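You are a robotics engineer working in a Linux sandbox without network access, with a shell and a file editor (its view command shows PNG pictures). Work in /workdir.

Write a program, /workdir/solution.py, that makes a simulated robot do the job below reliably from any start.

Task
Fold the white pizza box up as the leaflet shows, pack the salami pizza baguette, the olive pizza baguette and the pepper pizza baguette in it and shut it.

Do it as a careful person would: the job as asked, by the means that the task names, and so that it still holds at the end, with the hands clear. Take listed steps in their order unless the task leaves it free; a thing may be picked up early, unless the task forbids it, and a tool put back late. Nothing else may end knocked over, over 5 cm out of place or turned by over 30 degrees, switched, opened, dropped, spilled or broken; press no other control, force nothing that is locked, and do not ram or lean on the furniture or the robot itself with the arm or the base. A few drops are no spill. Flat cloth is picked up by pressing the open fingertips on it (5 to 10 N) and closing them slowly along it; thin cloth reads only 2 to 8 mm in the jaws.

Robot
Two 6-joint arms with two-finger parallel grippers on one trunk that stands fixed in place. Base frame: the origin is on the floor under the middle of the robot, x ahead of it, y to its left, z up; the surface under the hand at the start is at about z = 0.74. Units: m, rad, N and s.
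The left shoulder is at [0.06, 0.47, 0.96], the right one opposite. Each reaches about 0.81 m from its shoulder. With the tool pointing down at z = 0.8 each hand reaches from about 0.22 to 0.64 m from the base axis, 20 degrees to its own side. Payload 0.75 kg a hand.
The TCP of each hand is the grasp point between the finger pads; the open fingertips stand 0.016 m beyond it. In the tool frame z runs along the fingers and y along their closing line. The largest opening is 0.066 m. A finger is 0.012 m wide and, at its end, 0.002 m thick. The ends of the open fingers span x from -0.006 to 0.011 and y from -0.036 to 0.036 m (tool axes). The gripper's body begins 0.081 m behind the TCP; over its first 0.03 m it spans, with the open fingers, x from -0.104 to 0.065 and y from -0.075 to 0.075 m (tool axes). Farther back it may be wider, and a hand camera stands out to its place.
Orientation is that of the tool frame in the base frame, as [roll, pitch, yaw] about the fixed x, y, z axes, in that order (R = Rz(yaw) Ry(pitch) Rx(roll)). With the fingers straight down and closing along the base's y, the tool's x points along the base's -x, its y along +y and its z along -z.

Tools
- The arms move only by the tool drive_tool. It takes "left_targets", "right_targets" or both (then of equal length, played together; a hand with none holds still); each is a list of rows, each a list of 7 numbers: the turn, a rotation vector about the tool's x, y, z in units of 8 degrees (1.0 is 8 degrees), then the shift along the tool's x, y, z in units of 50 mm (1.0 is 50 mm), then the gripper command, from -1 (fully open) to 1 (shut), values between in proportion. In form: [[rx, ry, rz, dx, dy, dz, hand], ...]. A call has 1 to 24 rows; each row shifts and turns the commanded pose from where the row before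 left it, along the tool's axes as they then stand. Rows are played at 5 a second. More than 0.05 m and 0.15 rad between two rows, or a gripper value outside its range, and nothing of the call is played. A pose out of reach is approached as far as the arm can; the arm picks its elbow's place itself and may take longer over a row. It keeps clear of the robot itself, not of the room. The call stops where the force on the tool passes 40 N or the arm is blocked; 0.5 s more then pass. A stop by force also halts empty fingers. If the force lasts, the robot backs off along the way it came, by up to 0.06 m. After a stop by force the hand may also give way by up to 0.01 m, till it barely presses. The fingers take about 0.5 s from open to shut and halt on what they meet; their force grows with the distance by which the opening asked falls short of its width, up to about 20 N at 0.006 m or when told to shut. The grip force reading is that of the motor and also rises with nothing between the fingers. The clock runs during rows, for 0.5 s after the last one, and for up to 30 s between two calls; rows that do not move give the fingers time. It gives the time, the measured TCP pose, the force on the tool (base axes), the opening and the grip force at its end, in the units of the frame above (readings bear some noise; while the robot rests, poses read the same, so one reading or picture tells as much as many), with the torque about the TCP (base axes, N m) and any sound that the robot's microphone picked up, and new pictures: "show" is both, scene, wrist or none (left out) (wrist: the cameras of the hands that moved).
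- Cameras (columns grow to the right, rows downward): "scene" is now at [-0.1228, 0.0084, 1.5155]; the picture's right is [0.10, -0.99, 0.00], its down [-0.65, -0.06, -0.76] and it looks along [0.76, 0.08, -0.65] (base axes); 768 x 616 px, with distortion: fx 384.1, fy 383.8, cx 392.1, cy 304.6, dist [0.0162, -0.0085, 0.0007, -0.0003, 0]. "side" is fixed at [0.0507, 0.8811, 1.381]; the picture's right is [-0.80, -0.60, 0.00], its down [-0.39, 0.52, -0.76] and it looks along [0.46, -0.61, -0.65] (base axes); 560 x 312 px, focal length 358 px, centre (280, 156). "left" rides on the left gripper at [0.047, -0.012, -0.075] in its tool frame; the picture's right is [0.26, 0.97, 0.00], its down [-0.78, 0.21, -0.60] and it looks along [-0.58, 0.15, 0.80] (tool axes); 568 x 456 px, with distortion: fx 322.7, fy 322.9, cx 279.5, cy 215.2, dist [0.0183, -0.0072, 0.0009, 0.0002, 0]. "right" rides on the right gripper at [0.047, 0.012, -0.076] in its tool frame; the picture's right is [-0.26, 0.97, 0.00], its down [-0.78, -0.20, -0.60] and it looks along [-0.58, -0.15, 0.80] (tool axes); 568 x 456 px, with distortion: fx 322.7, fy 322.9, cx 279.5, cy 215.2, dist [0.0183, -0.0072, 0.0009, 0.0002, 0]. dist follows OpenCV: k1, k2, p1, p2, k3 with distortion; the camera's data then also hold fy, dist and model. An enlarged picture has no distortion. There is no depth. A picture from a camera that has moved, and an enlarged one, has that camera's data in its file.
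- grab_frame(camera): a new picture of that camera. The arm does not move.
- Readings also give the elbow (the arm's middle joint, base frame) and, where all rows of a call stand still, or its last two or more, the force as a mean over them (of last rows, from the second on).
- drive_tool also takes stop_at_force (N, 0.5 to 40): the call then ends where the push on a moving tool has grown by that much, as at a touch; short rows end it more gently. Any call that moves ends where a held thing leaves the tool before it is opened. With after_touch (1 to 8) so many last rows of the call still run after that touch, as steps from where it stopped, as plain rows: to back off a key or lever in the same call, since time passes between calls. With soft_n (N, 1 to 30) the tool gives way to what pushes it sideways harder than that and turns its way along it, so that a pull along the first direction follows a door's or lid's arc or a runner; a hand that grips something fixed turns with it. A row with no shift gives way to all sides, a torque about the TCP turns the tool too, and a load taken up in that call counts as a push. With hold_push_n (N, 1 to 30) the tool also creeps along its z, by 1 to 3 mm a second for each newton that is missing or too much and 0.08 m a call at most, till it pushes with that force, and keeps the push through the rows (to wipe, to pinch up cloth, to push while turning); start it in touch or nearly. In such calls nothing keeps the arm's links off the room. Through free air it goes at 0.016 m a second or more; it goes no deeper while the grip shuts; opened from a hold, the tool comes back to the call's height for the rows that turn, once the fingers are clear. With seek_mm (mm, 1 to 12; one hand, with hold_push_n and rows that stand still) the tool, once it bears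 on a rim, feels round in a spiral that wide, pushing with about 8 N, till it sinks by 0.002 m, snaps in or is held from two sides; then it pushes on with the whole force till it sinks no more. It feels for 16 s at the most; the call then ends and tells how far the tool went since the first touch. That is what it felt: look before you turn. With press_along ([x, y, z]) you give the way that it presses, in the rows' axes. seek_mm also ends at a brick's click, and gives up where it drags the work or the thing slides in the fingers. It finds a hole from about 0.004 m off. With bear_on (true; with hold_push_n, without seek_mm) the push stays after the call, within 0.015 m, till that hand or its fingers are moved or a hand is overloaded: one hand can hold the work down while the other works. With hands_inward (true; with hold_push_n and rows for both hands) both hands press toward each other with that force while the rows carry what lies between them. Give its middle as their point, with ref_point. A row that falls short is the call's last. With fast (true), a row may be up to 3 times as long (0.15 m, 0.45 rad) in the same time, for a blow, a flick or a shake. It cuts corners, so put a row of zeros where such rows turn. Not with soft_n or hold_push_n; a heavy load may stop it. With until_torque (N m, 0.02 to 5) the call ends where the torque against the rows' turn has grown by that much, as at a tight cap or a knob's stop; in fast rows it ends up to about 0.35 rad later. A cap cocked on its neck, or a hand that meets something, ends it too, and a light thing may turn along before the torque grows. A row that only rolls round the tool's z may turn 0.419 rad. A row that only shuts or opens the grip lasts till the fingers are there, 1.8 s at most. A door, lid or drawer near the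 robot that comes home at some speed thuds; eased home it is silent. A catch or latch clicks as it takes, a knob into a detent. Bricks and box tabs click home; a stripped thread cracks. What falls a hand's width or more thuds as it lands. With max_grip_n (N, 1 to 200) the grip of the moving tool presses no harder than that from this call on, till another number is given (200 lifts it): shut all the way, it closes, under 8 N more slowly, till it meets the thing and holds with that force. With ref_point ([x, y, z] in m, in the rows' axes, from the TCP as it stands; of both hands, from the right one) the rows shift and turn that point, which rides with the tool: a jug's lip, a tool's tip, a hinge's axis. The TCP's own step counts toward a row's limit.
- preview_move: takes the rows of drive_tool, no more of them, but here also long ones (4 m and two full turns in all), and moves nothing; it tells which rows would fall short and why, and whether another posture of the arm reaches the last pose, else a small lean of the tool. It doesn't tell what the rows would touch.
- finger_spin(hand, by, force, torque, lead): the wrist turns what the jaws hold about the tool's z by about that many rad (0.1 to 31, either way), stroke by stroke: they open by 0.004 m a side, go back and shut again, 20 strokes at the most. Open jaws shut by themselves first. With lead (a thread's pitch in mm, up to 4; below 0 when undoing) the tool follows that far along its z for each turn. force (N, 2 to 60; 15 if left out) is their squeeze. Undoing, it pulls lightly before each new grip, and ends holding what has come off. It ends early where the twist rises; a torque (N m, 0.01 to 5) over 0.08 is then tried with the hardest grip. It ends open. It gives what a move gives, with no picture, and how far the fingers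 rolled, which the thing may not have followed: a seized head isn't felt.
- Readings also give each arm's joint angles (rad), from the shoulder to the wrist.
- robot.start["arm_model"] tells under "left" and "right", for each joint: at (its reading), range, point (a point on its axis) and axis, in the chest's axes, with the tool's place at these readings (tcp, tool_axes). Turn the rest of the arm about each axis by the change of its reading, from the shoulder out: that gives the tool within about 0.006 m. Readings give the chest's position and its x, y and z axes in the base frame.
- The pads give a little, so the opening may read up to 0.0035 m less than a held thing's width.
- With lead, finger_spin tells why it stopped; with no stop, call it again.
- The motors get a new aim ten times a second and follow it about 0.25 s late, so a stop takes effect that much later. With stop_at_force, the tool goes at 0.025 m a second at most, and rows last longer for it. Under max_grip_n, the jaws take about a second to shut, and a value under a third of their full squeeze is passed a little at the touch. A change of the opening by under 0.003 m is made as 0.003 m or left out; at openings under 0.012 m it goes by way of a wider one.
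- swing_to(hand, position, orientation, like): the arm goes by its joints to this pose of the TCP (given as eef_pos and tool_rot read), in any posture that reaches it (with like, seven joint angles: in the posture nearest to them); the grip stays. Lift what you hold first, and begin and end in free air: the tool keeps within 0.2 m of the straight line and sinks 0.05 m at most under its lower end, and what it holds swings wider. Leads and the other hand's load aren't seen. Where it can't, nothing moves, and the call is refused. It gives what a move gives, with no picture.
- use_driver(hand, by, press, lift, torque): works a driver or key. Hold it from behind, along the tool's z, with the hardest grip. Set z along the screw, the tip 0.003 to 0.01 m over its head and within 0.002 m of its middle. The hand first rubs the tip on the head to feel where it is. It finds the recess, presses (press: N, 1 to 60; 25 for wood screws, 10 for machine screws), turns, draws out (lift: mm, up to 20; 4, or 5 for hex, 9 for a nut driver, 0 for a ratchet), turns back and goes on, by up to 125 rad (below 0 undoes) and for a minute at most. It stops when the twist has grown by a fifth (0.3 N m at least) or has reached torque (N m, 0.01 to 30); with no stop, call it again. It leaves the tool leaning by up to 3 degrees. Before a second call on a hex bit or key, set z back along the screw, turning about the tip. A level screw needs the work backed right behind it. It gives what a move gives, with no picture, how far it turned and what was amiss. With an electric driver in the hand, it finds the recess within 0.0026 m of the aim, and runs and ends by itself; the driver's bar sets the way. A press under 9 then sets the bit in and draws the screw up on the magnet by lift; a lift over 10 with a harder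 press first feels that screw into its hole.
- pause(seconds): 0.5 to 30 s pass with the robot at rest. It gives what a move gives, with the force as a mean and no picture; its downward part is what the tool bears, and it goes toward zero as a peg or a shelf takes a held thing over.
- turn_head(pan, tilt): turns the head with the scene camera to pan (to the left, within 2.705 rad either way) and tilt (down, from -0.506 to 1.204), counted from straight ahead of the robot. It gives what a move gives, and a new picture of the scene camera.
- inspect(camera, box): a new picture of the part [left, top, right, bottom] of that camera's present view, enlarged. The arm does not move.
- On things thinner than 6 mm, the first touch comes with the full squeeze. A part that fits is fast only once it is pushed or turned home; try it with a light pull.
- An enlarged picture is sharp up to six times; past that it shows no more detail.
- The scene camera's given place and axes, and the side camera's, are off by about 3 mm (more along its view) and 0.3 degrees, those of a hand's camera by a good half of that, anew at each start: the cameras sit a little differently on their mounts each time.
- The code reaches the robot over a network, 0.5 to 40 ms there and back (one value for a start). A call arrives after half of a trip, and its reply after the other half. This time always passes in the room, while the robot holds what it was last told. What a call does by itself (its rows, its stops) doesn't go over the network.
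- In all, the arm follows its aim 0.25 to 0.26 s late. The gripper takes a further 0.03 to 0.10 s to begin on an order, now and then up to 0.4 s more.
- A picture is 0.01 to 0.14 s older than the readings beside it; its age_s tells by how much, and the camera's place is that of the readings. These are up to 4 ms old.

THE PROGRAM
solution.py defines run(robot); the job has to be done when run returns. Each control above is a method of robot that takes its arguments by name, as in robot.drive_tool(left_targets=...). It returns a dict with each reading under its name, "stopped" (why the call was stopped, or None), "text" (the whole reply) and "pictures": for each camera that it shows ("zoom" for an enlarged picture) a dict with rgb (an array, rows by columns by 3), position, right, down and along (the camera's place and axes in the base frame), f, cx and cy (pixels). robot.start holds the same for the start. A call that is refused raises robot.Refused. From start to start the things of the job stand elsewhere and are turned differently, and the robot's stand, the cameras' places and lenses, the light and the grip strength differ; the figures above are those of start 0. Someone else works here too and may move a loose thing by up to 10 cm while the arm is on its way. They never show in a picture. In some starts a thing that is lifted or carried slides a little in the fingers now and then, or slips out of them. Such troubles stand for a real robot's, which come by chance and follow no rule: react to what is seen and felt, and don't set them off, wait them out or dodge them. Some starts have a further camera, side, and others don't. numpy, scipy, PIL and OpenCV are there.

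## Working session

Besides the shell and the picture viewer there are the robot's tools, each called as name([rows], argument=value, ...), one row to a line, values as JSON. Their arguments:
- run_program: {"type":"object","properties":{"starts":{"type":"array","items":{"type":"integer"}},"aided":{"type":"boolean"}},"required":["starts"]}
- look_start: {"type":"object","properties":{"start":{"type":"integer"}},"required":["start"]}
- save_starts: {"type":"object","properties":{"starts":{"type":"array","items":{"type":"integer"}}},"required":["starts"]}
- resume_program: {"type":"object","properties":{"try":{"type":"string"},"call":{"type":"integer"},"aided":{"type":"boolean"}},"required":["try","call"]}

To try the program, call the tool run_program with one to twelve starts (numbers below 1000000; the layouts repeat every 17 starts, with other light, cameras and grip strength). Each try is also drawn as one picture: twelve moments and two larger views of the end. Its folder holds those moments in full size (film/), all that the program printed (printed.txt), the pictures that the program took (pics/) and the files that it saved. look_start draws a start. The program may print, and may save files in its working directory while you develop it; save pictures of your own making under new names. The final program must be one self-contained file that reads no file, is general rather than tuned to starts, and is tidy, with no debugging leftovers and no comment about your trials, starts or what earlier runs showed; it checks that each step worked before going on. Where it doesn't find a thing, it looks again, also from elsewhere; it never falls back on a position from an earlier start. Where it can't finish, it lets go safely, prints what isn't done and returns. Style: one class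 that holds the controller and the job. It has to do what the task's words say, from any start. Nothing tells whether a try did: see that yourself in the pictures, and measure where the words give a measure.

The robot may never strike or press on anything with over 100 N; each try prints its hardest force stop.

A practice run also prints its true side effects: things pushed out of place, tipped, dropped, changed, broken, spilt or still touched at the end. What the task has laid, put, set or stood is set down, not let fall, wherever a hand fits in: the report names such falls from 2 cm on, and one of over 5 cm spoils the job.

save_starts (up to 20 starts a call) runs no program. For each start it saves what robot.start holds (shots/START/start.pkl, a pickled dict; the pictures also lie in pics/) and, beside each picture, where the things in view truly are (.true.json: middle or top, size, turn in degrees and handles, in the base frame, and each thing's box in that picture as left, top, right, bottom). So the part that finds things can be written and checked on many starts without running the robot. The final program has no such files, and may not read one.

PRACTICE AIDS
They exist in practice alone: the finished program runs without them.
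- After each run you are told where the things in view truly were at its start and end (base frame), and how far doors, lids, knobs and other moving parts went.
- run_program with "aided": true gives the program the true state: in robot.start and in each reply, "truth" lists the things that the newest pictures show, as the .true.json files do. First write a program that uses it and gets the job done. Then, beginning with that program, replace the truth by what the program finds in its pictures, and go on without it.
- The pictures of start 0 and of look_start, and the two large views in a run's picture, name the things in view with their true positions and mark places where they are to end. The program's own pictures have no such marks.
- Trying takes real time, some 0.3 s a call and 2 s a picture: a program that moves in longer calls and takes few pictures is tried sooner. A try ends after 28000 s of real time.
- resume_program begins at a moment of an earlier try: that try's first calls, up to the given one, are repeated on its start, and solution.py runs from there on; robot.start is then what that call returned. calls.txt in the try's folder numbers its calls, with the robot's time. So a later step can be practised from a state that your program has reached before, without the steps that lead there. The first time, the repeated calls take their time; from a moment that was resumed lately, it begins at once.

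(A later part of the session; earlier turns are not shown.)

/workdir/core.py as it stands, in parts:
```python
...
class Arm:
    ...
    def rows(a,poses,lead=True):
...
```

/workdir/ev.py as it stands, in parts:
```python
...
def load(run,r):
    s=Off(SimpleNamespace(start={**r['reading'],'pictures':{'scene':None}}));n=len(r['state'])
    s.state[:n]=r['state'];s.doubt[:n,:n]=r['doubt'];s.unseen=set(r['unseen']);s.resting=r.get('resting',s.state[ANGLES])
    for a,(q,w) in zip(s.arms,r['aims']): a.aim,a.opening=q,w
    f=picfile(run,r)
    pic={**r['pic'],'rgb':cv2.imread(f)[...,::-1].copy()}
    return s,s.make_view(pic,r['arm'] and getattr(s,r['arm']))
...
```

```bash
cd /workdir; cat > fdplot.py <<'E'
import pickle,numpy as np,cv2
D=pickle.load(open('fdall.pkl','rb'));rows=[]
for f,score,point,yaw,(red,green,blue) in D:
    cheese = np.mean((green > 1.3 * blue) & (red < 1.4 * green))
    light = red / np.percentile(red, 80)
    t=(np.mean(red > 2 * green) / 0.48, np.mean(light < 0.35) / 0.13, np.mean((green > red) & (green > 1.3 * blue) & (light < 0.75)) / 0.15)
    leafy=(green>0.95*red)&(green>1.3*blue)
    n=[np.mean((light<0.65)&(red<1.3*green)&(green<1.3*blue)),np.mean((green > red) & (green > 1.15 * blue) & (light < 0.75)),np.mean(red>1.6*green)]
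    if score>0.22 and cheese>0.1: rows.append((f,score,point,cheese,t,n))
np.set_printoptions(precision=3,suppress=True,linewidth=190)
for k in range(3):
    R=[r for r in rows if np.argmax(r[4])==k]
    X=np.array([(r[1],r[3],*r[4],*r[5]) for r in R]);print(k,len(R));print(np.percentile(X,[0,1,5,50,95,99,100],axis=0))
pickle.dump(rows,open('fdrows.pkl','wb'))
for r in rows:
    t=np.sort(r[4])
    if t[-1]<0.5 or t[-2]>0.6*t[-1]: print(r[0],'%.2f'%r[1],r[2],'%.2f'%r[3],np.array(r[4]),np.array(r[5]))
E
python3 fdplot.py
```

```text
0 315
[[0.241 0.115 0.022 0.    0.    0.    0.    0.065]
 [0.317 0.147 0.042 0.    0.    0.    0.    0.079]
 [0.357 0.209 0.429 0.    0.    0.    0.    0.534]
 [0.485 0.303 0.995 0.    0.    0.    0.    0.583]
 [0.554 0.337 1.105 0.    0.    0.    0.    0.634]
 [0.572 0.354 1.135 0.    0.    0.099 0.    0.643]
 [0.583 0.408 1.146 0.02  0.    0.168 0.    0.645]]
1 515
[[0.22  0.167 0.032 0.058 0.    0.    0.    0.072]
 [0.221 0.25  0.046 0.137 0.    0.002 0.    0.081]
 [0.223 0.277 0.059 0.525 0.    0.012 0.    0.091]
 [0.366 0.575 0.133 0.851 0.    0.075 0.    0.16 ]
 [0.473 0.719 0.42  1.22  0.182 0.223 0.027 0.294]
 [0.494 0.736 0.467 1.264 0.245 0.248 0.037 0.316]
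 [0.511 0.74  0.522 1.308 0.253 0.31  0.038 0.435]]
2 309
[[0.296 0.415 0.024 0.    0.644 0.    0.097 0.065]
 [0.312 0.473 0.032 0.    0.675 0.    0.101 0.083]
 [0.385 0.656 0.061 0.    0.89  0.    0.133 0.093]
 [0.442 0.755 0.099 0.02  1.081 0.    0.163 0.127]
 [0.516 0.801 0.171 0.478 1.222 0.    0.183 0.187]
 [0.531 0.814 0.216 0.572 1.262 0.    0.189 0.205]
 [0.54  0.819 0.222 0.612 1.29  0.    0.194 0.217]]
runs/075_start67/pics/604_zoom.png 0.34 [ 0.429 -0.149  0.742] 0.67 [0.064 0.484 0.   ] [0.107 0.    0.086]
runs/077_start74/pics/507_zoom.png 0.24 [ 0.451 -0.085  0.742] 0.25 [0.467 0.734 0.   ] [0.101 0.    0.313]
runs/077_start74/pics/524_zoom.png 0.24 [0.357 0.035 0.742] 0.26 [0.386 0.635 0.   ] [0.069 0.    0.281]
runs/077_start80/pics/012_zoom.png 0.24 [ 0.469 -0.283  0.742] 0.27 [0.451 0.661 0.   ] [0.217 0.    0.317]
runs/077_start80/pics/564_zoom.png 0.24 [ 0.469 -0.283  0.742] 0.28 [0.438 0.647 0.   ] [0.215 0.    0.312]
runs/077_start82/pics/532_zoom.png 0.25 [ 0.459 -0.179  0.742] 0.25 [0.461 0.734 0.   ] [0.221 0.    0.314]
runs/077_start84/pics/523_zoom.png 0.23 [ 0.325 -0.101  0.742] 0.28 [0.41  0.597 0.   ] [0.061 0.    0.291]
runs/078_start100/pics/477_zoom.png 0.24 [ 0.493 -0.031  0.742] 0.33 [0.404 0.638 0.   ] [0.107 0.    0.284]
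runs/078_start88/pics/522_zoom.png 0.23 [ 0.351 -0.097  0.742] 0.26 [0.443 0.647 0.   ] [0.075 0.    0.299]
runs/078_start90/pics/695_zoom.png 0.32 [0.311 0.215 0.742] 0.21 [0.052 0.    0.   ] [0.096 0.    0.079]
runs/078_start90/pics/711_zoom.png 0.32 [0.311 0.215 0.742] 0.21 [0.053 0.    0.   ] [0.097 0.    0.079]
runs/078_start92/pics/501_zoom.png 0.23 [ 0.465 -0.017  0.742] 0.28 [0.445 0.656 0.   ] [0.083 0.    0.305]
runs/078_start93/pics/536_zoom.png 0.41 [ 0.375 -0.021  0.742] 0.46 [0.089 0.475 0.   ] [0.143 0.    0.104]
runs/078_start93/pics/644_zoom.png 0.32 [0.311 0.199 0.742] 0.27 [0.05 0.   0.  ] [0.099 0.    0.086]
runs/079_start101/pics/512_zoom.png 0.35 [ 0.293 -0.133  0.742] 0.19 [0.062 0.    0.   ] [0.    0.    0.541]
runs/079_start101/pics/512_zoom.png 0.32 [ 0.371 -0.147  0.742] 0.47 [0.052 0.181 0.   ] [0.183 0.001 0.081]
runs/079_start101/pics/623_zoom.png 0.29 [0.317 0.091 0.742] 0.17 [0.032 0.117 0.   ] [0.158 0.    0.072]
runs/079_start110/pics/502_zoom.png 0.25 [0.335 0.013 0.742] 0.25 [0.444 0.536 0.   ] [0.059 0.    0.308]
runs/079_start111/pics/501_zoom.png 0.22 [ 0.415 -0.071  0.742] 0.27 [0.335 0.527 0.   ] [0.081 0.    0.252]
runs/079_start114/pics/012_zoom.png 0.25 [ 0.473 -0.275  0.742] 0.25 [0.474 0.775 0.   ] [0.228 0.    0.313]
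runs/079_start114/pics/502_zoom.png 0.25 [ 0.473 -0.275  0.742] 0.26 [0.458 0.76  0.   ] [0.229 0.    0.304]
runs/079_start116/pics/011_zoom.png 0.25 [ 0.467 -0.181  0.742] 0.24 [0.483 0.755 0.   ] [0.189 0.    0.317]
runs/080_start120/pics/455_zoom.png 0.34 [ 0.425 -0.023  0.742] 0.49 [0.054 0.481 0.   ] [0.181 0.    0.091]
runs/080_start120/pics/455_zoom.png 0.32 [ 0.345 -0.019  0.742] 0.17 [0.022 0.    0.   ] [0.   0.   0.53]
runs/080_start130/pics/012_zoom.png 0.32 [ 0.493 -0.123  0.742] 0.44 [0.041 0.131 0.   ] [0.196 0.001 0.08 ]
runs/080_start130/pics/513_zoom.png 0.32 [ 0.493 -0.123  0.742] 0.44 [0.041 0.105 0.   ] [0.194 0.    0.083]
runs/080_start130/pics/530_zoom.png 0.30 [ 0.399 -0.001  0.742] 0.31 [0.046 0.058 0.   ] [0.185 0.001 0.074]
runs/080_start140/pics/521_zoom.png 0.23 [ 0.449 -0.067  0.742] 0.29 [0.414 0.574 0.   ] [0.117 0.    0.295]
runs/080_start140/pics/539_zoom.png 0.24 [0.369 0.033 0.742] 0.29 [0.342 0.428 0.   ] [0.057 0.    0.255]
runs/085_start159/pics/011_zoom.png 0.23 [ 0.449 -0.073  0.742] 0.28 [0.399 0.594 0.   ] [0.095 0.    0.277]
runs/085_start164/pics/517_zoom.png 0.22 [ 0.449 -0.025  0.742] 0.24 [0.262 0.422 0.   ] [0.077 0.    0.209]
runs/085_start167/pics/499_zoom.png 0.23 [ 0.469 -0.177  0.742] 0.24 [0.352 0.542 0.   ] [0.106 0.    0.268]
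runs/085_start167/pics/552_zoom.png 0.34 [0.317 0.013 0.742] 0.46 [0.061 0.114 0.   ] [0.053 0.    0.091]
runs/086_start170/pics/011_zoom.png 0.35 [ 0.465 -0.093  0.742] 0.28 [0.277 0.    0.   ] [0.    0.    0.534]
runs/086_start170/pics/560_zoom.png 0.34 [ 0.465 -0.093  0.742] 0.23 [0.265 0.    0.   ] [0.    0.    0.527]
runs/086_start170/pics/619_zoom.png 0.34 [ 0.465 -0.093  0.742] 0.22 [0.251 0.    0.   ] [0.    0.    0.525]
runs/086_start174/pics/509_zoom.png 0.22 [ 0.449 -0.075  0.742] 0.26 [0.34  0.507 0.   ] [0.084 0.    0.257]
runs/086_start175/pics/535_zoom.png 0.24 [0.357 0.047 0.742] 0.25 [0.457 0.626 0.   ] [0.07  0.    0.312]
runs/086_start179/pics/651_zoom.png 0.24 [0.427 0.115 0.742] 0.28 [0.478 0.    0.   ] [0.041 0.    0.273]
runs/086_start181/pics/567_zoom.png 0.54 [ 0.297 -0.019  0.742] 0.66 [0.222 0.612 1.003] [0.    0.15  0.217]
runs/087_start170/pics/011_zoom.png 0.35 [ 0.465 -0.093  0.742] 0.28 [0.277 0.    0.   ] [0.    0.    0.534]
runs/087_start170/pics/514_zoom.png 0.34 [ 0.465 -0.093  0.742] 0.24 [0.275 0.    0.   ] [0.   0.   0.53]
runs/087_start170/pics/533_zoom.png 0.35 [0.345 0.019 0.742] 0.18 [0.232 0.    0.   ] [0.    0.    0.523]
runs/087_start170/pics/533_zoom.png 0.32 [0.433 0.015 0.742] 0.46 [0.045 0.172 0.   ] [0.173 0.    0.082]
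runs/087_start174/pics/647_zoom.png 0.29 [0.317 0.203 0.742] 0.18 [0.028 0.006 0.   ] [0.122 0.    0.065]
runs/088_start187/pics/518_zoom.png 0.37 [0.339 0.009 0.742] 0.14 [0.312 0.    0.   ] [0.    0.    0.549]
runs/088_start187/pics/518_zoom.png 0.35 [0.419 0.009 0.742] 0.42 [0.059 0.192 0.   ] [0.166 0.    0.089]
runs/088_start190/pics/539_zoom.png 0.36 [ 0.291 -0.135  0.742] 0.23 [0.116 0.    0.   ] [0.   0.   0.53]
runs/088_start190/pics/539_zoom.png 0.32 [ 0.369 -0.149  0.742] 0.54 [0.05  0.061 0.   ] [0.17  0.    0.079]
runs/088_start193/pics/486_zoom.png 0.24 [ 0.453 -0.077  0.742] 0.29 [0.431 0.676 0.   ] [0.087 0.    0.298]
runs/088_start196/pics/012_zoom.png 0.23 [ 0.511 -0.153  0.742] 0.37 [0.391 0.624 0.   ] [0.122 0.    0.269]
runs/088_start196/pics/503_zoom.png 0.22 [ 0.425 -0.079  0.742] 0.34 [0.385 0.565 0.   ] [0.1   0.    0.263]
runs/089_start200/pics/465_zoom.png 0.24 [ 0.443 -0.031  0.742] 0.28 [0.458 0.507 0.   ] [0.211 0.    0.309]
runs/089_start200/pics/465_zoom.png 0.23 [ 0.457 -0.089  0.742] 0.37 [0.337 0.504 0.   ] [0.211 0.    0.264]
runs/089_start200/pics/487_zoom.png 0.24 [ 0.443 -0.031  0.742] 0.29 [0.464 0.513 0.   ] [0.207 0.    0.312]
runs/089_start200/pics/487_zoom.png 0.23 [ 0.457 -0.089  0.742] 0.36 [0.345 0.495 0.   ] [0.209 0.    0.266]
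runs/089_start200/pics/504_zoom.png 0.24 [0.365 0.013 0.742] 0.32 [0.376 0.452 0.   ] [0.104 0.    0.268]
runs/089_start200/pics/504_zoom.png 0.23 [ 0.371 -0.029  0.742] 0.36 [0.355 0.388 0.   ] [0.158 0.    0.266]
runs/089_start201/pics/012_zoom.png 0.24 [ 0.469 -0.181  0.742] 0.25 [0.47  0.693 0.   ] [0.211 0.    0.325]
runs/089_start201/pics/481_zoom.png 0.24 [ 0.469 -0.181  0.742] 0.27 [0.46  0.746 0.   ] [0.211 0.    0.318]
runs/089_start202/pics/466_zoom.png 0.24 [ 0.491 -0.033  0.742] 0.28 [0.418 0.656 0.   ] [0.199 0.    0.299]
runs/089_start203/pics/511_zoom.png 0.23 [ 0.311 -0.105  0.742] 0.28 [0.46 0.58 0.  ] [0.052 0.    0.316]
runs/089_start203/pics/511_zoom.png 0.23 [ 0.309 -0.165  0.742] 0.34 [0.361 0.536 0.   ] [0.06  0.    0.274]
runs/091_start216/pics/546_zoom.png 0.24 [ 0.461 -0.273  0.742] 0.28 [0.436 0.688 0.   ] [0.214 0.    0.316]
runs/092_start205/pics/444_zoom.png 0.23 [ 0.385 -0.055  0.742] 0.34 [0.346 0.562 0.   ] [0.086 0.    0.263]
runs/092_start205/pics/444_zoom.png 0.23 [0.379 0.003 0.742] 0.29 [0.43  0.554 0.   ] [0.067 0.    0.297]
runs/092_start205/pics/466_zoom.png 0.23 [0.379 0.003 0.742] 0.29 [0.43  0.565 0.   ] [0.066 0.    0.302]
runs/092_start205/pics/482_zoom.png 0.24 [0.363 0.025 0.742] 0.28 [0.32  0.492 0.   ] [0.056 0.    0.234]
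runs/092_start207/pics/535_zoom.png 0.32 [ 0.403 -0.139  0.742] 0.41 [0.039 0.02  0.   ] [0.168 0.    0.068]
runs/092_start207/pics/560_zoom.png 0.32 [ 0.403 -0.139  0.742] 0.40 [0.04 0.02 0.  ] [0.168 0.    0.07 ]
runs/092_start211/pics/456_zoom.png 0.23 [ 0.459 -0.021  0.742] 0.26 [0.391 0.469 0.   ] [0.063 0.    0.277]
runs/092_start220/pics/556_zoom.png 0.24 [ 0.319 -0.097  0.742] 0.25 [0.444 0.635 0.   ] [0.067 0.    0.301]
runs/092_start220/pics/556_zoom.png 0.23 [ 0.317 -0.157  0.742] 0.29 [0.371 0.603 0.   ] [0.067 0.    0.268]
runs/092_start284/pics/583_zoom.png 0.32 [ 0.335 -0.085  0.742] 0.32 [0.039 0.481 0.   ] [0.169 0.    0.078]
```

```bash
cd /workdir; cat > fdplot2.py <<'E'
import pickle,numpy as np,cv2
D=pickle.load(open('fdall.pkl','rb'));rows=[]
np.set_printoptions(precision=3,suppress=True,linewidth=190)
for f,score,point,yaw,(red,green,blue) in D:
    cheese = np.mean((green > 1.3 * blue) & (red < 1.4 * green))
    ch2 = np.mean((green > 1.15 * blue) & (red < 1.4 * green))
    light = red / np.percentile(red, 80)
    old=np.argmax((np.mean(red > 2 * green) / 0.48, np.mean(light < 0.35) / 0.13, np.mean((green > red) & (green > 1.3 * blue) & (light < 0.75)) / 0.15))
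    redness=red-green
    sal=np.mean(redness>0.6*np.percentile(redness,95))
    pep=np.mean((green > red) & (green > 1.15 * blue) & (light < 0.8))
    dark=np.mean(light<0.7)
    new=0 if sal>0.42 else 2 if pep>0.07 else 1
    if score>0.22:
        if cheese<=0.1: print('nocheese',f,'%.2f'%score,point,'%.2f %.2f'%(cheese,ch2),'%.2f %.2f %.2f'%(sal,pep,dark))
        else:
            rows.append((new,score,cheese,ch2,sal,pep,dark))
            if new!=old: print('differs',f,'%.2f'%score,point,old,new,'%.2f %.2f %.2f'%(sal,pep,dark))
R=np.array(rows)
for k in range(3):
    for lo,hi in ((0.27,1),(0,0.27)):
        X=R[(R[:,0]==k)&(R[:,1]>lo)&(R[:,1]<=hi)]
        if len(X): print(k,lo,len(X));print(np.percentile(X[:,1:],[0,1,50,99,100],axis=0))
E
python3 fdplot2.py
```

```text
differs runs/077_start80/pics/012_zoom.png 0.45 [ 0.601 -0.311  0.742] 2 0 0.43 0.10 0.26
differs runs/078_start89/pics/519_zoom.png 0.47 [ 0.575 -0.107  0.742] 2 0 0.43 0.11 0.27
differs runs/078_start89/pics/538_zoom.png 0.46 [ 0.489 -0.011  0.742] 2 0 0.43 0.11 0.25
differs runs/078_start90/pics/695_zoom.png 0.32 [0.311 0.215 0.742] 0 1 0.14 0.00 0.21
differs runs/078_start90/pics/711_zoom.png 0.32 [0.311 0.215 0.742] 0 1 0.14 0.00 0.21
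differs runs/078_start93/pics/644_zoom.png 0.32 [0.311 0.199 0.742] 0 1 0.15 0.00 0.22
differs runs/086_start179/pics/651_zoom.png 0.24 [0.427 0.115 0.742] 0 1 0.28 0.00 0.24
nocheese runs/087_start174/pics/647_zoom.png 0.39 [0.443 0.195 0.742] 0.10 0.30 0.53 0.00 0.00
differs runs/087_start174/pics/647_zoom.png 0.29 [0.317 0.203 0.742] 0 1 0.14 0.00 0.20
differs runs/092_start207/pics/535_zoom.png 0.32 [ 0.403 -0.139  0.742] 0 1 0.16 0.00 0.22
differs runs/092_start207/pics/560_zoom.png 0.32 [ 0.403 -0.139  0.742] 0 1 0.16 0.00 0.22
0 0.27 311
[[0.316 0.115 0.265 0.428 0.    0.   ]
 [0.344 0.147 0.275 0.524 0.    0.   ]
 [0.485 0.303 0.346 0.615 0.    0.197]
 [0.572 0.358 0.393 0.699 0.    0.394]
 [0.583 0.717 0.717 0.711 0.113 0.406]]
1 0.27 311
[[0.28  0.167 0.504 0.138 0.    0.203]
 [0.294 0.217 0.552 0.146 0.    0.213]
 [0.41  0.643 0.755 0.216 0.    0.267]
 [0.495 0.739 0.822 0.328 0.001 0.324]
 [0.511 0.74  0.827 0.347 0.002 0.334]]
1 0 211
[[0.22  0.236 0.27  0.22  0.    0.203]
 [0.22  0.245 0.277 0.228 0.    0.211]
 [0.231 0.34  0.381 0.292 0.    0.381]
 [0.247 0.449 0.488 0.361 0.037 0.482]
 [0.25  0.464 0.497 0.406 0.038 0.506]]
2 0.27 306
[[0.296 0.415 0.657 0.155 0.097 0.154]
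 [0.312 0.472 0.662 0.159 0.101 0.16 ]
 [0.441 0.756 0.781 0.256 0.166 0.246]
 [0.531 0.814 0.82  0.404 0.197 0.303]
 [0.54  0.819 0.84  0.412 0.199 0.309]]
```

```bash
cd /workdir; cat src/b_move.py; sed -n 100,135p src/a_head.py; cat rep.py; cat dev_solution.py | head -120
```

```text
class BoxPacker:
    """The controller and the job. A step that misses raises RuntimeError and is tried anew."""

    def __init__(self, robot):
        self.robot, self.reading, self.heard = robot, robot.start, ""
        self.state = np.zeros(len(FIRST_DOUBT))
        self.state[BOX] = WORKSPACE
        self.doubt = np.diag(FIRST_DOUBT**2)
        self.unseen, self.resting = set(), np.zeros(len(HINGE))
        self.random = np.random.default_rng(0)
        self.edge, self.free = 0.25, (1.0, -1.0)
        self.tray = self.food_view = None
        self.tray_moved, self.placed = vec(0, 0, 0), set()
        self.scene, self.surveyed = robot.start["pictures"]["scene"], False
        self.left, self.right = self.arms = [SimpleNamespace(name=name) for name in SHOULDER]
        for arm in self.arms:
            self.take_over(arm)
            arm.opening, arm.adrift = OPEN, True

    # ---- Driving the arms ----

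    def call(self, control, **arguments):
        try:
            reply = getattr(self.robot, control)(**arguments)
        except self.robot.Refused as refusal:
            for arm in self.arms:
                arm.adrift = True
            raise RuntimeError(f"{control} was refused: {refusal}") from refusal
        if "left_eef_pos" in reply:
            self.reading = reply
        self.heard += "".join(line for line in reply["text"].split("\n") if "heard" in line)
        return reply

    def wait(self, seconds):
        for _ in range(seconds // 10):
            self.call("pause", seconds=10)

    def read(self, arm, name):
        return self.reading[f"{arm.name}_{name}"]

    def width(self, arm):
        return self.read(arm, "grip_width")

    def joints(self, arm):
        tool = Rotation.from_euler("xyz", self.read(arm, "tool_rot")).as_matrix()
        return arm_joints(arm.name, self.read(arm, "eef_pos") + tool @ TIP, tool)

    def take_over(self, arm):
        """Go on from the measured pose, which is the commanded one after a stop."""
        arm.aim = arm.farthest = np.clip(self.joints(arm), *JOINT_RANGE)
        arm.way, arm.trim = np.zeros((2, 6))
        arm.lead = joint_lag(arm.aim, 0)
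        arm.sent = self.joints(arm) + arm.lead

    def regain(self, arm):
        """Make the commanded pose known again after the arm has given way by itself.
        Close to the robot's body this is refused, and the arm stays adrift till its next travel."""
        if arm.adrift:
            asked = self.joints(arm)
            with suppress(RuntimeError):
                self.call("swing_to", hand=arm.name, position=list(self.read(arm, "eef_pos")),
                          orientation=list(self.read(arm, "tool_rot")),
                          like=list(self.read(arm, "joint angles")))
                self.take_over(arm)
                arm.sent, arm.lead, arm.adrift = asked, asked - arm.aim, False

    def hand(self, arm, q=None):
        """The pose at which the arm is aimed, or the one that it has at these joint readings."""
        errors = self.state[ARM[arm.name]]
        point, tool = arm_frames(arm.name, (arm.aim if q is None else q) + errors[:6])[:2]
        return self.to_box(point + errors[6:9]), self.box_frame()[1].T @ tool, arm.opening

    def solve(self, arm, point, tool):
        errors = self.state[ARM[arm.name]]
        point, tool = self.to_room(point) - errors[6:9], self.box_frame()[1] @ tool
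        return arm_joints(arm.name, point, tool) - errors[:6]

    def reaches(self, arm, point, tool):
        return within(self.solve(arm, point, tool)[1:3], JOINT_EASE[:, 1:3])

    def leaning(self, arm, point, tool):
        """The tool's axes, leaned toward the shoulder as far as the reach asks."""
        away = point - self.to_box(SHOULDER[arm.name])
        tools = [rotmat(unit(vec(away[1], -away[0], 0)) * np.radians(angle)) @ tool for angle in range(55)]
        return next((tool for tool in tools if self.reaches(arm, point, tool)), tools[-1])

    def facing(self, arm, point, least):
        """The axes of a tool with level fingertips that leans toward its side, easy on the joints."""
        away = heading(point - self.to_box(SHOULDER[arm.name]))
        tools = (Rz(away + SENSE[arm.name] * turn) @ Ry(-lean) @ DOWN
                 for lean in range(least, 55) for turn in range(0, 50, 3))
        easy = (tool for tool in tools if within(self.solve(arm, point, tool), JOINT_EASE))
        return next(easy, Rz(away) @ Ry(-55) @ DOWN)

    def backed(self, arm, pose, distance):
        """A pose drawn back along its fingers by this distance, or as far as the arm reaches."""
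        poses = (moved(pose, -back * pose[1][:, 2]) for back in np.linspace(distance, 0, 12))
        return next((p for p in poses if within(self.solve(arm, *p[:2]), JOINT_RANGE)), pose)

    def rows_to(self, arm, q, opening, leading):
        """The rows that bring the arm to these joint angles, led by what the joints will lag."""
        q = np.clip(q, *JOINT_RANGE)
        change = q - arm.farthest
        if leading:
            turned = (change * arm.way <= 0) & (np.abs(change) > 0.001)
            arm.way = np.where(turned, np.sign(change), arm.way)
            arm.lead = joint_lag(q, arm.way) + arm.trim
        arm.farthest = np.where((change * arm.way > 0) | (not leading), q, arm.farthest)
        (start, first), (end, last) = (arm_frames(arm.name, x)[:2] for x in (arm.sent, q + arm.lead))
        shift, turn = end - start - (last - first) @ TIP, rotvec(first.T @ last)
        count = int(max(np.linalg.norm(shift) / 0.049, np.linalg.norm(turn) / 0.148)) + 1
        arm.aim, arm.sent, arm.opening = q, q + arm.lead, opening
        return [np.r_[turn / count / np.radians(8), shift @ first @ rotmat(turn * k / count) / count / 0.05,
                      np.clip(1 - 2 * opening / OPEN, -1, 1)].tolist() for k in range(count)]

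    def play(self, arms, courses, may_stop=False, **options):
        """Drive each arm through its (joints, opening) targets. Where it may stop, a slip of the
        card is passed over and any other stop ends the move."""
        for arm, course in zip(arms, courses):
            for (q, _), (before, _) in zip(course, [(arm.aim, 0), *course]):
                q[5] = np.unwrap([before[5], q[5]])[1]
                if not within(q, JOINT_RANGE + JOINT_GRACE):
                    raise RuntimeError(f"the {arm.name} arm doesn't reach")
        pressing = "hold_push_n" in options
        if pressing:
            options["press_along"] = (-arm_frames(arms[0].name, arms[0].sent)[1][2]).tolist()
            arms[0].adrift = True
        rows, passed = [], []
        for number, targets in enumerate(zip(*courses), 1):
            new = [self.rows_to(arm, *target, not pressing) for arm, target in zip(arms, targets)]
            count = max(map(len, new))
            rows += zip(*(part + [[0.0] * 6 + part[-1][6:]] * (count - len(part)) for part in new))
            passed += [number] * count
        for first in range(0, len(rows), 24):
            parts = zip(arms, zip(*rows[first:first + 24]))
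            targets = {f"{arm.name}_targets": list(part) for arm, part in parts}
            reply = self.call("drive_tool", **targets, **options)
            if reply["stopped"] or "out of reach" in reply["text"]:
                self.left.adrift = self.right.adrift = True
                for arm in arms:
                    self.take_over(arm)
                if not may_stop:
                    raise RuntimeError(f"the arm was stopped: {reply['stopped'] or 'out of reach'}")
                slip = re.search(r"row (\d+).*left the tool", reply["stopped"] or "")
                if slip:
                    done = passed[first + int(slip[1]) - 1]
                    self.play(arms, [course[done:] for course in courses], may_stop, **options)
                return

    def follow(self, arm, poses, stride=0.025, **options):
        """Move the hand through these poses on straight ways."""
        course = []
        for start, end in zip([self.hand(arm)] + poses, poses):
            shift, turn = end[0] - start[0], rotvec(start[1].T @ end[1])
            count = max(1, np.linalg.norm(shift) / stride, np.linalg.norm(turn) / 0.096)
            course += [(self.solve(arm, start[0] + share * shift, start[1] @ rotmat(share * turn)),
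                        start[2] + share * (end[2] - start[2])) for share in steps(0, 1, 1 / count)]
        self.play([arm], [course], **options)

    def shift(self, arm, offset, **options):
        self.follow(arm, [moved(self.hand(arm), offset)], **options)

    def set_jaws(self, arm, openings, **options):
        self.play([arm], [[(arm.aim, opening) for opening in openings]], **options)

    def arrive(self, arm, pose):
        """Glide to a pose through free air, and trim the joints until the readings agree."""
        start = self.hand(arm)[0]
        self.follow(arm, [moved(pose, share * 0.015 * unit(start - pose[0])) for share in (1, 0.4, 0.12, 0)
                          if share * 0.015 <= np.linalg.norm(start - pose[0])])
        for _ in range(3):
            point, tool, _ = self.hand(arm, self.joints(arm))
            if np.linalg.norm(point - pose[0]) < 0.0015 and np.linalg.norm(rotvec(tool.T @ pose[1])) < 0.01:
                break
            miss = arm.aim - self.joints(arm)
            miss[np.abs(miss) < 0.0012] = 0
            friction = joint_lag(arm.aim, 1) - joint_lag(arm.aim, 0)
            change = np.where(miss * arm.way < 0, -0.3 * np.sign(miss) * friction, 0.9 * miss)
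            arm.trim = np.clip(arm.trim + change, -0.025, 0.025)
            arm.way, arm.farthest = np.where(miss != 0, np.sign(miss), arm.way), arm.aim
            self.set_jaws(arm, [arm.opening])

    def press_down(self, arm, force, **options):
        """Press on what lies just below. The first step takes up the joints' friction."""
        self.shift(arm, (0, 0, -0.002))
        self.set_jaws(arm, [arm.opening] * 10, hold_push_n=force, **options)
        if self.hand(arm, self.joints(arm))[0][2] < -0.008:
            raise RuntimeError("the fingers find nothing to press on")

    def drag(self, arm, offset, force):
        """Slide what lies under the fingertips, make up for what the arm trails, and lift off."""
        self.press_down(arm, force)
        goal = self.hand(arm, self.joints(arm))[0] + offset @ self.box_frame()[1]
        for _ in range(3):
            miss = (goal - self.hand(arm, self.joints(arm))[0]) * (1, 1, 0)
            if np.linalg.norm(miss) > 0.002:
                self.shift(arm, miss, stride=0.007, hold_push_n=force)
        self.lift_off(arm)

    def lift_off(self, arm):
        self.regain(arm)
        self.shift(arm, (0, 0, 0.06))

    def carry(self, place, arms, poses, shares=None, **options):
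        """Slide the box to a place (x, y). Each hand has one pose, or one for each share of the way."""
        start = self.state[BOX].copy()
        change = vec(*place, start[2], 0) - start
        if shares is None:
            shares = steps(0, 1, 0.008 / max(0.016, np.hypot(*change[:2]), 0.23 * abs(change[3])))
        courses = [[] for _ in arms]
        for number, share in enumerate(shares):
            self.state[BOX] = start + share * change
            for arm, course, pose in zip(arms, courses, poses):
                point, tool, opening = pose[number] if isinstance(pose, list) else pose
                course.append((self.solve(arm, point, tool), opening))
        self.state[BOX] = start
        self.play(arms, courses, **options)
        self.state[BOX] = start + change

    def body(self, arm, q, opening):
        """Points on the fingers, the hand and the forearm."""
        errors = self.state[ARM[arm.name]]
        point, tool, _, origins = arm_frames(arm.name, q + errors[:6])
        finger = FINGER + (0, opening / 2, 0)
        hand = point + np.vstack([finger, finger * (1, -1, 1), HAND_BODY[arm.name]]) @ tool.T
        forearm = np.linspace(origins[2], origins[3], 16)[:, None] + 0.032 * np.vstack([np.eye(3), -np.eye(3)])
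        return np.vstack([hand, forearm.reshape(-1, 3)]) + errors[6:9]

    def room_gap(self, points):
        """How far points stay from the platform, the table, the tray and the things beside them."""
        x, y, z = (points - (0, 0, self.state[BOX[2]])).T
        (right, left), front = self.free, self.edge - x
        solids = [(x - PLATFORM_FRONT, z - PLATFORM_HEIGHT), (front, z), (front, z - 0.025, y - right),
                  (front, z - CLUTTER_HEIGHT, np.minimum(y - right + 0.25, left - 0.01 - y))]
        return min(np.max(gaps, 0).min() for gaps in solids)

    def gaps(self, arm, targets):
        """How far the arm stays from everything else at each of these (joints, opening) targets."""
        other = self.left if arm is self.right else self.right
        near = cKDTree(np.vstack([self.card_points(), self.body(other, other.aim, other.opening)]))
        bodies = (self.body(arm, *target) for target in targets)
        return np.array([min(near.query(body, distance_upper_bound=0.05)[0].min(), self.room_gap(body))
                         for body in bodies])

    def travel(self, arm, goal, opening, least=0.008):
        """Take the arm to these joint angles by the clearest of several routes."""
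        self.regain(arm)
        arm.trim, routes = np.zeros(6), [[goal]]
        for lift in np.radians([6, 14, 26, 40]):
            up = vec(0, -lift, 0, 0, 0, 0)
            routes += [[arm.aim + up, goal + up, goal], [arm.aim + up, PARKED, goal + up, goal]]
        best = np.inf
        for route in routes:
            joints = [a + share * (b - a) for a, b in zip([arm.aim] + route, route)
                      for share in steps(0, 1, 1 / max(1, np.linalg.norm((b - a) / JOINT_STRIDE)))]
            if 0.1 * len(joints) < best and all(within(q, JOINT_RANGE) for q in joints):
                course = list(zip(joints, np.linspace(arm.opening, opening, len(joints) + 1)[1:]))
                gaps = self.gaps(arm, course)
                cost = 0.1 * len(course) + (np.maximum(0.045 - gaps, 0)**2).sum() / 0.012**2
                if cost < best and gaps[2:-2].min(initial=1) > least:
                    best, chosen = cost, course
        if best == np.inf:
            raise RuntimeError(f"the {arm.name} arm finds no free way")
        self.play([arm], [chosen])

    def park(self, arm):
        if np.abs(arm.aim - PARKED).max() > 0.1:
            self.travel(arm, PARKED, max(arm.opening, 0.03), least=0)

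    def approach(self, arm, pose, hover=None):
        """Travel to a pose near the card, look from there, and glide in if the box still stands."""
        hover = hover or self.backed(arm, pose, 0.055)
        self.travel(arm, self.solve(arm, *hover[:2]), hover[2])
        before = self.to_room(pose[0])
        self.look(arm)
        if np.linalg.norm(self.to_room(pose[0]) - before) > 0.02:
            raise RuntimeError("the box has moved")
        self.follow(arm, [hover])
        self.arrive(arm, pose)

    def check_place(self, arm, slack, trouble):
        if np.linalg.norm(self.hand(arm, self.joints(arm))[0] - self.hand(arm)[0]) > slack:
            raise RuntimeError(trouble)

    def holds(self, arm):
        return 0.0009 < self.width(arm) < 0.007

    def check_pinch(self, arm):
        if not self.holds(arm):
            raise RuntimeError(f"the {arm.name} hand doesn't hold the card")

    def pinch(self, arm):
        self.set_jaws(arm, [0.022, 0.013, 0, 0, 0])
        self.check_pinch(arm)

    def let_go(self, arm, opening=0.026, back=0.06):
        self.set_jaws(arm, [opening] * 3, max_grip_n=200)
        self.follow(arm, [self.backed(arm, self.hand(arm), back)])

    def clear_view(self, arm, angles):
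        """Park an arm and see where the hinges stand that it has moved."""
        self.expect(angles)
        self.park(arm)
        self.look()

    block((-0.035, 0.035), (-0.075, 0.075), (-0.111, -0.081)),
    block((-0.032, 0.032), (-0.03, 0.03), (-0.22, -0.111)),
    block((-0.104, -0.06), (-0.022, 0.022), (-0.125, -0.085)),
    block((-0.07, -0.03), (-0.015, 0.015), (-0.15, -0.115)),
    block((0.035, 0.065), (sense * 0.012 - 0.013, sense * 0.012 + 0.013), (-0.095, -0.068)),
]) - TIP for name, sense in SENSE.items()}
JOINT_STRIDE = np.radians([4, 4, 6, 8, 7, 8])

# The room: the middle of the arms' workspace, and heights over the table.
WORKSPACE = vec(0.48, 0.2, 0.74, 0)
PLATFORM_FRONT, PLATFORM_HEIGHT, CLUTTER_HEIGHT, HAND_ROOM = 0.16, 0.093, 0.12, 0.1

# The food. A shape is half its length, half its width and its corners' radius.
SAUCE, SAUCE_HEIGHT, TRAY, TRAY_FLOOR = (0.069, 0.021, 0.018), 0.0245, (0.125, 0.1, 0.01), 0.004
SLOTS = {"salami": 0.051, "olive": -0.051, "pepper": 0.0}
LIFT, JUST_ABOVE, HOLD_DOWN = 0.077, 0.026, vec(0, 0, -0.003)


def arm_frames(name, q):
    """The fingertip point, the tool's axes, and the axis and origin of each joint."""
    sense, q = SENSE[name], np.degrees(q)
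    turret = Rz(sense * q[0])
    elbow = SHOULDER[name] + UPPER_ARM * (turret @ Ry(q[1] + np.degrees(UPPER_ARM_BEND) - 90))[:, 0]
    forearm = turret @ Ry(q[1] + q[2] - 90)
    wrist = elbow + FOREARM * forearm[:, 0]
    rolled = forearm @ Rx(sense * q[3])
    tool = rolled @ Ry(q[4]) @ Rx(sense * q[5]) @ TOOL_AXES
    axes = [vec(0, 0, sense), turret[:, 1], turret[:, 1],
            sense * forearm[:, 0], rolled[:, 1], sense * tool[:, 2]]
    origins = [SHOULDER[name]] * 2 + [elbow] + [wrist] * 3
    return wrist + tool @ (TIP + (0, 0, HAND)), tool, np.array(axes), np.array(origins)


def arm_joints(name, point, tool):
    """The joint angles for a fingertip point and the tool's axes; a straight arm if too far."""
    sense = SENSE[name]
def rep(f,*pairs):
    f='/workdir/'+(f if f.endswith('.py') else 'src/'+{'a':'a_head','b':'b_move','c':'c_see','d':'d_fold','e':'e_pack'}[f]+'.py');s=open(f).read()
    for a,b in zip(pairs[::2],pairs[1::2]):
        assert s.count(a)==1,(s.count(a),a)
        s=s.replace(a,b)
    open(f,'w').write(s)
def between(part,a,b,new):
    f='/workdir/src/'+{'a':'a_head','b':'b_move','c':'c_see','d':'d_fold','e':'e_pack'}[part]+'.py';s=open(f).read()
    i=s.index(a);j=s.index(b,i);open(f,'w').write(s[:i]+new+s[j:])
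import sys; sys.path.insert(0,'/workdir')
from wrap import run
```

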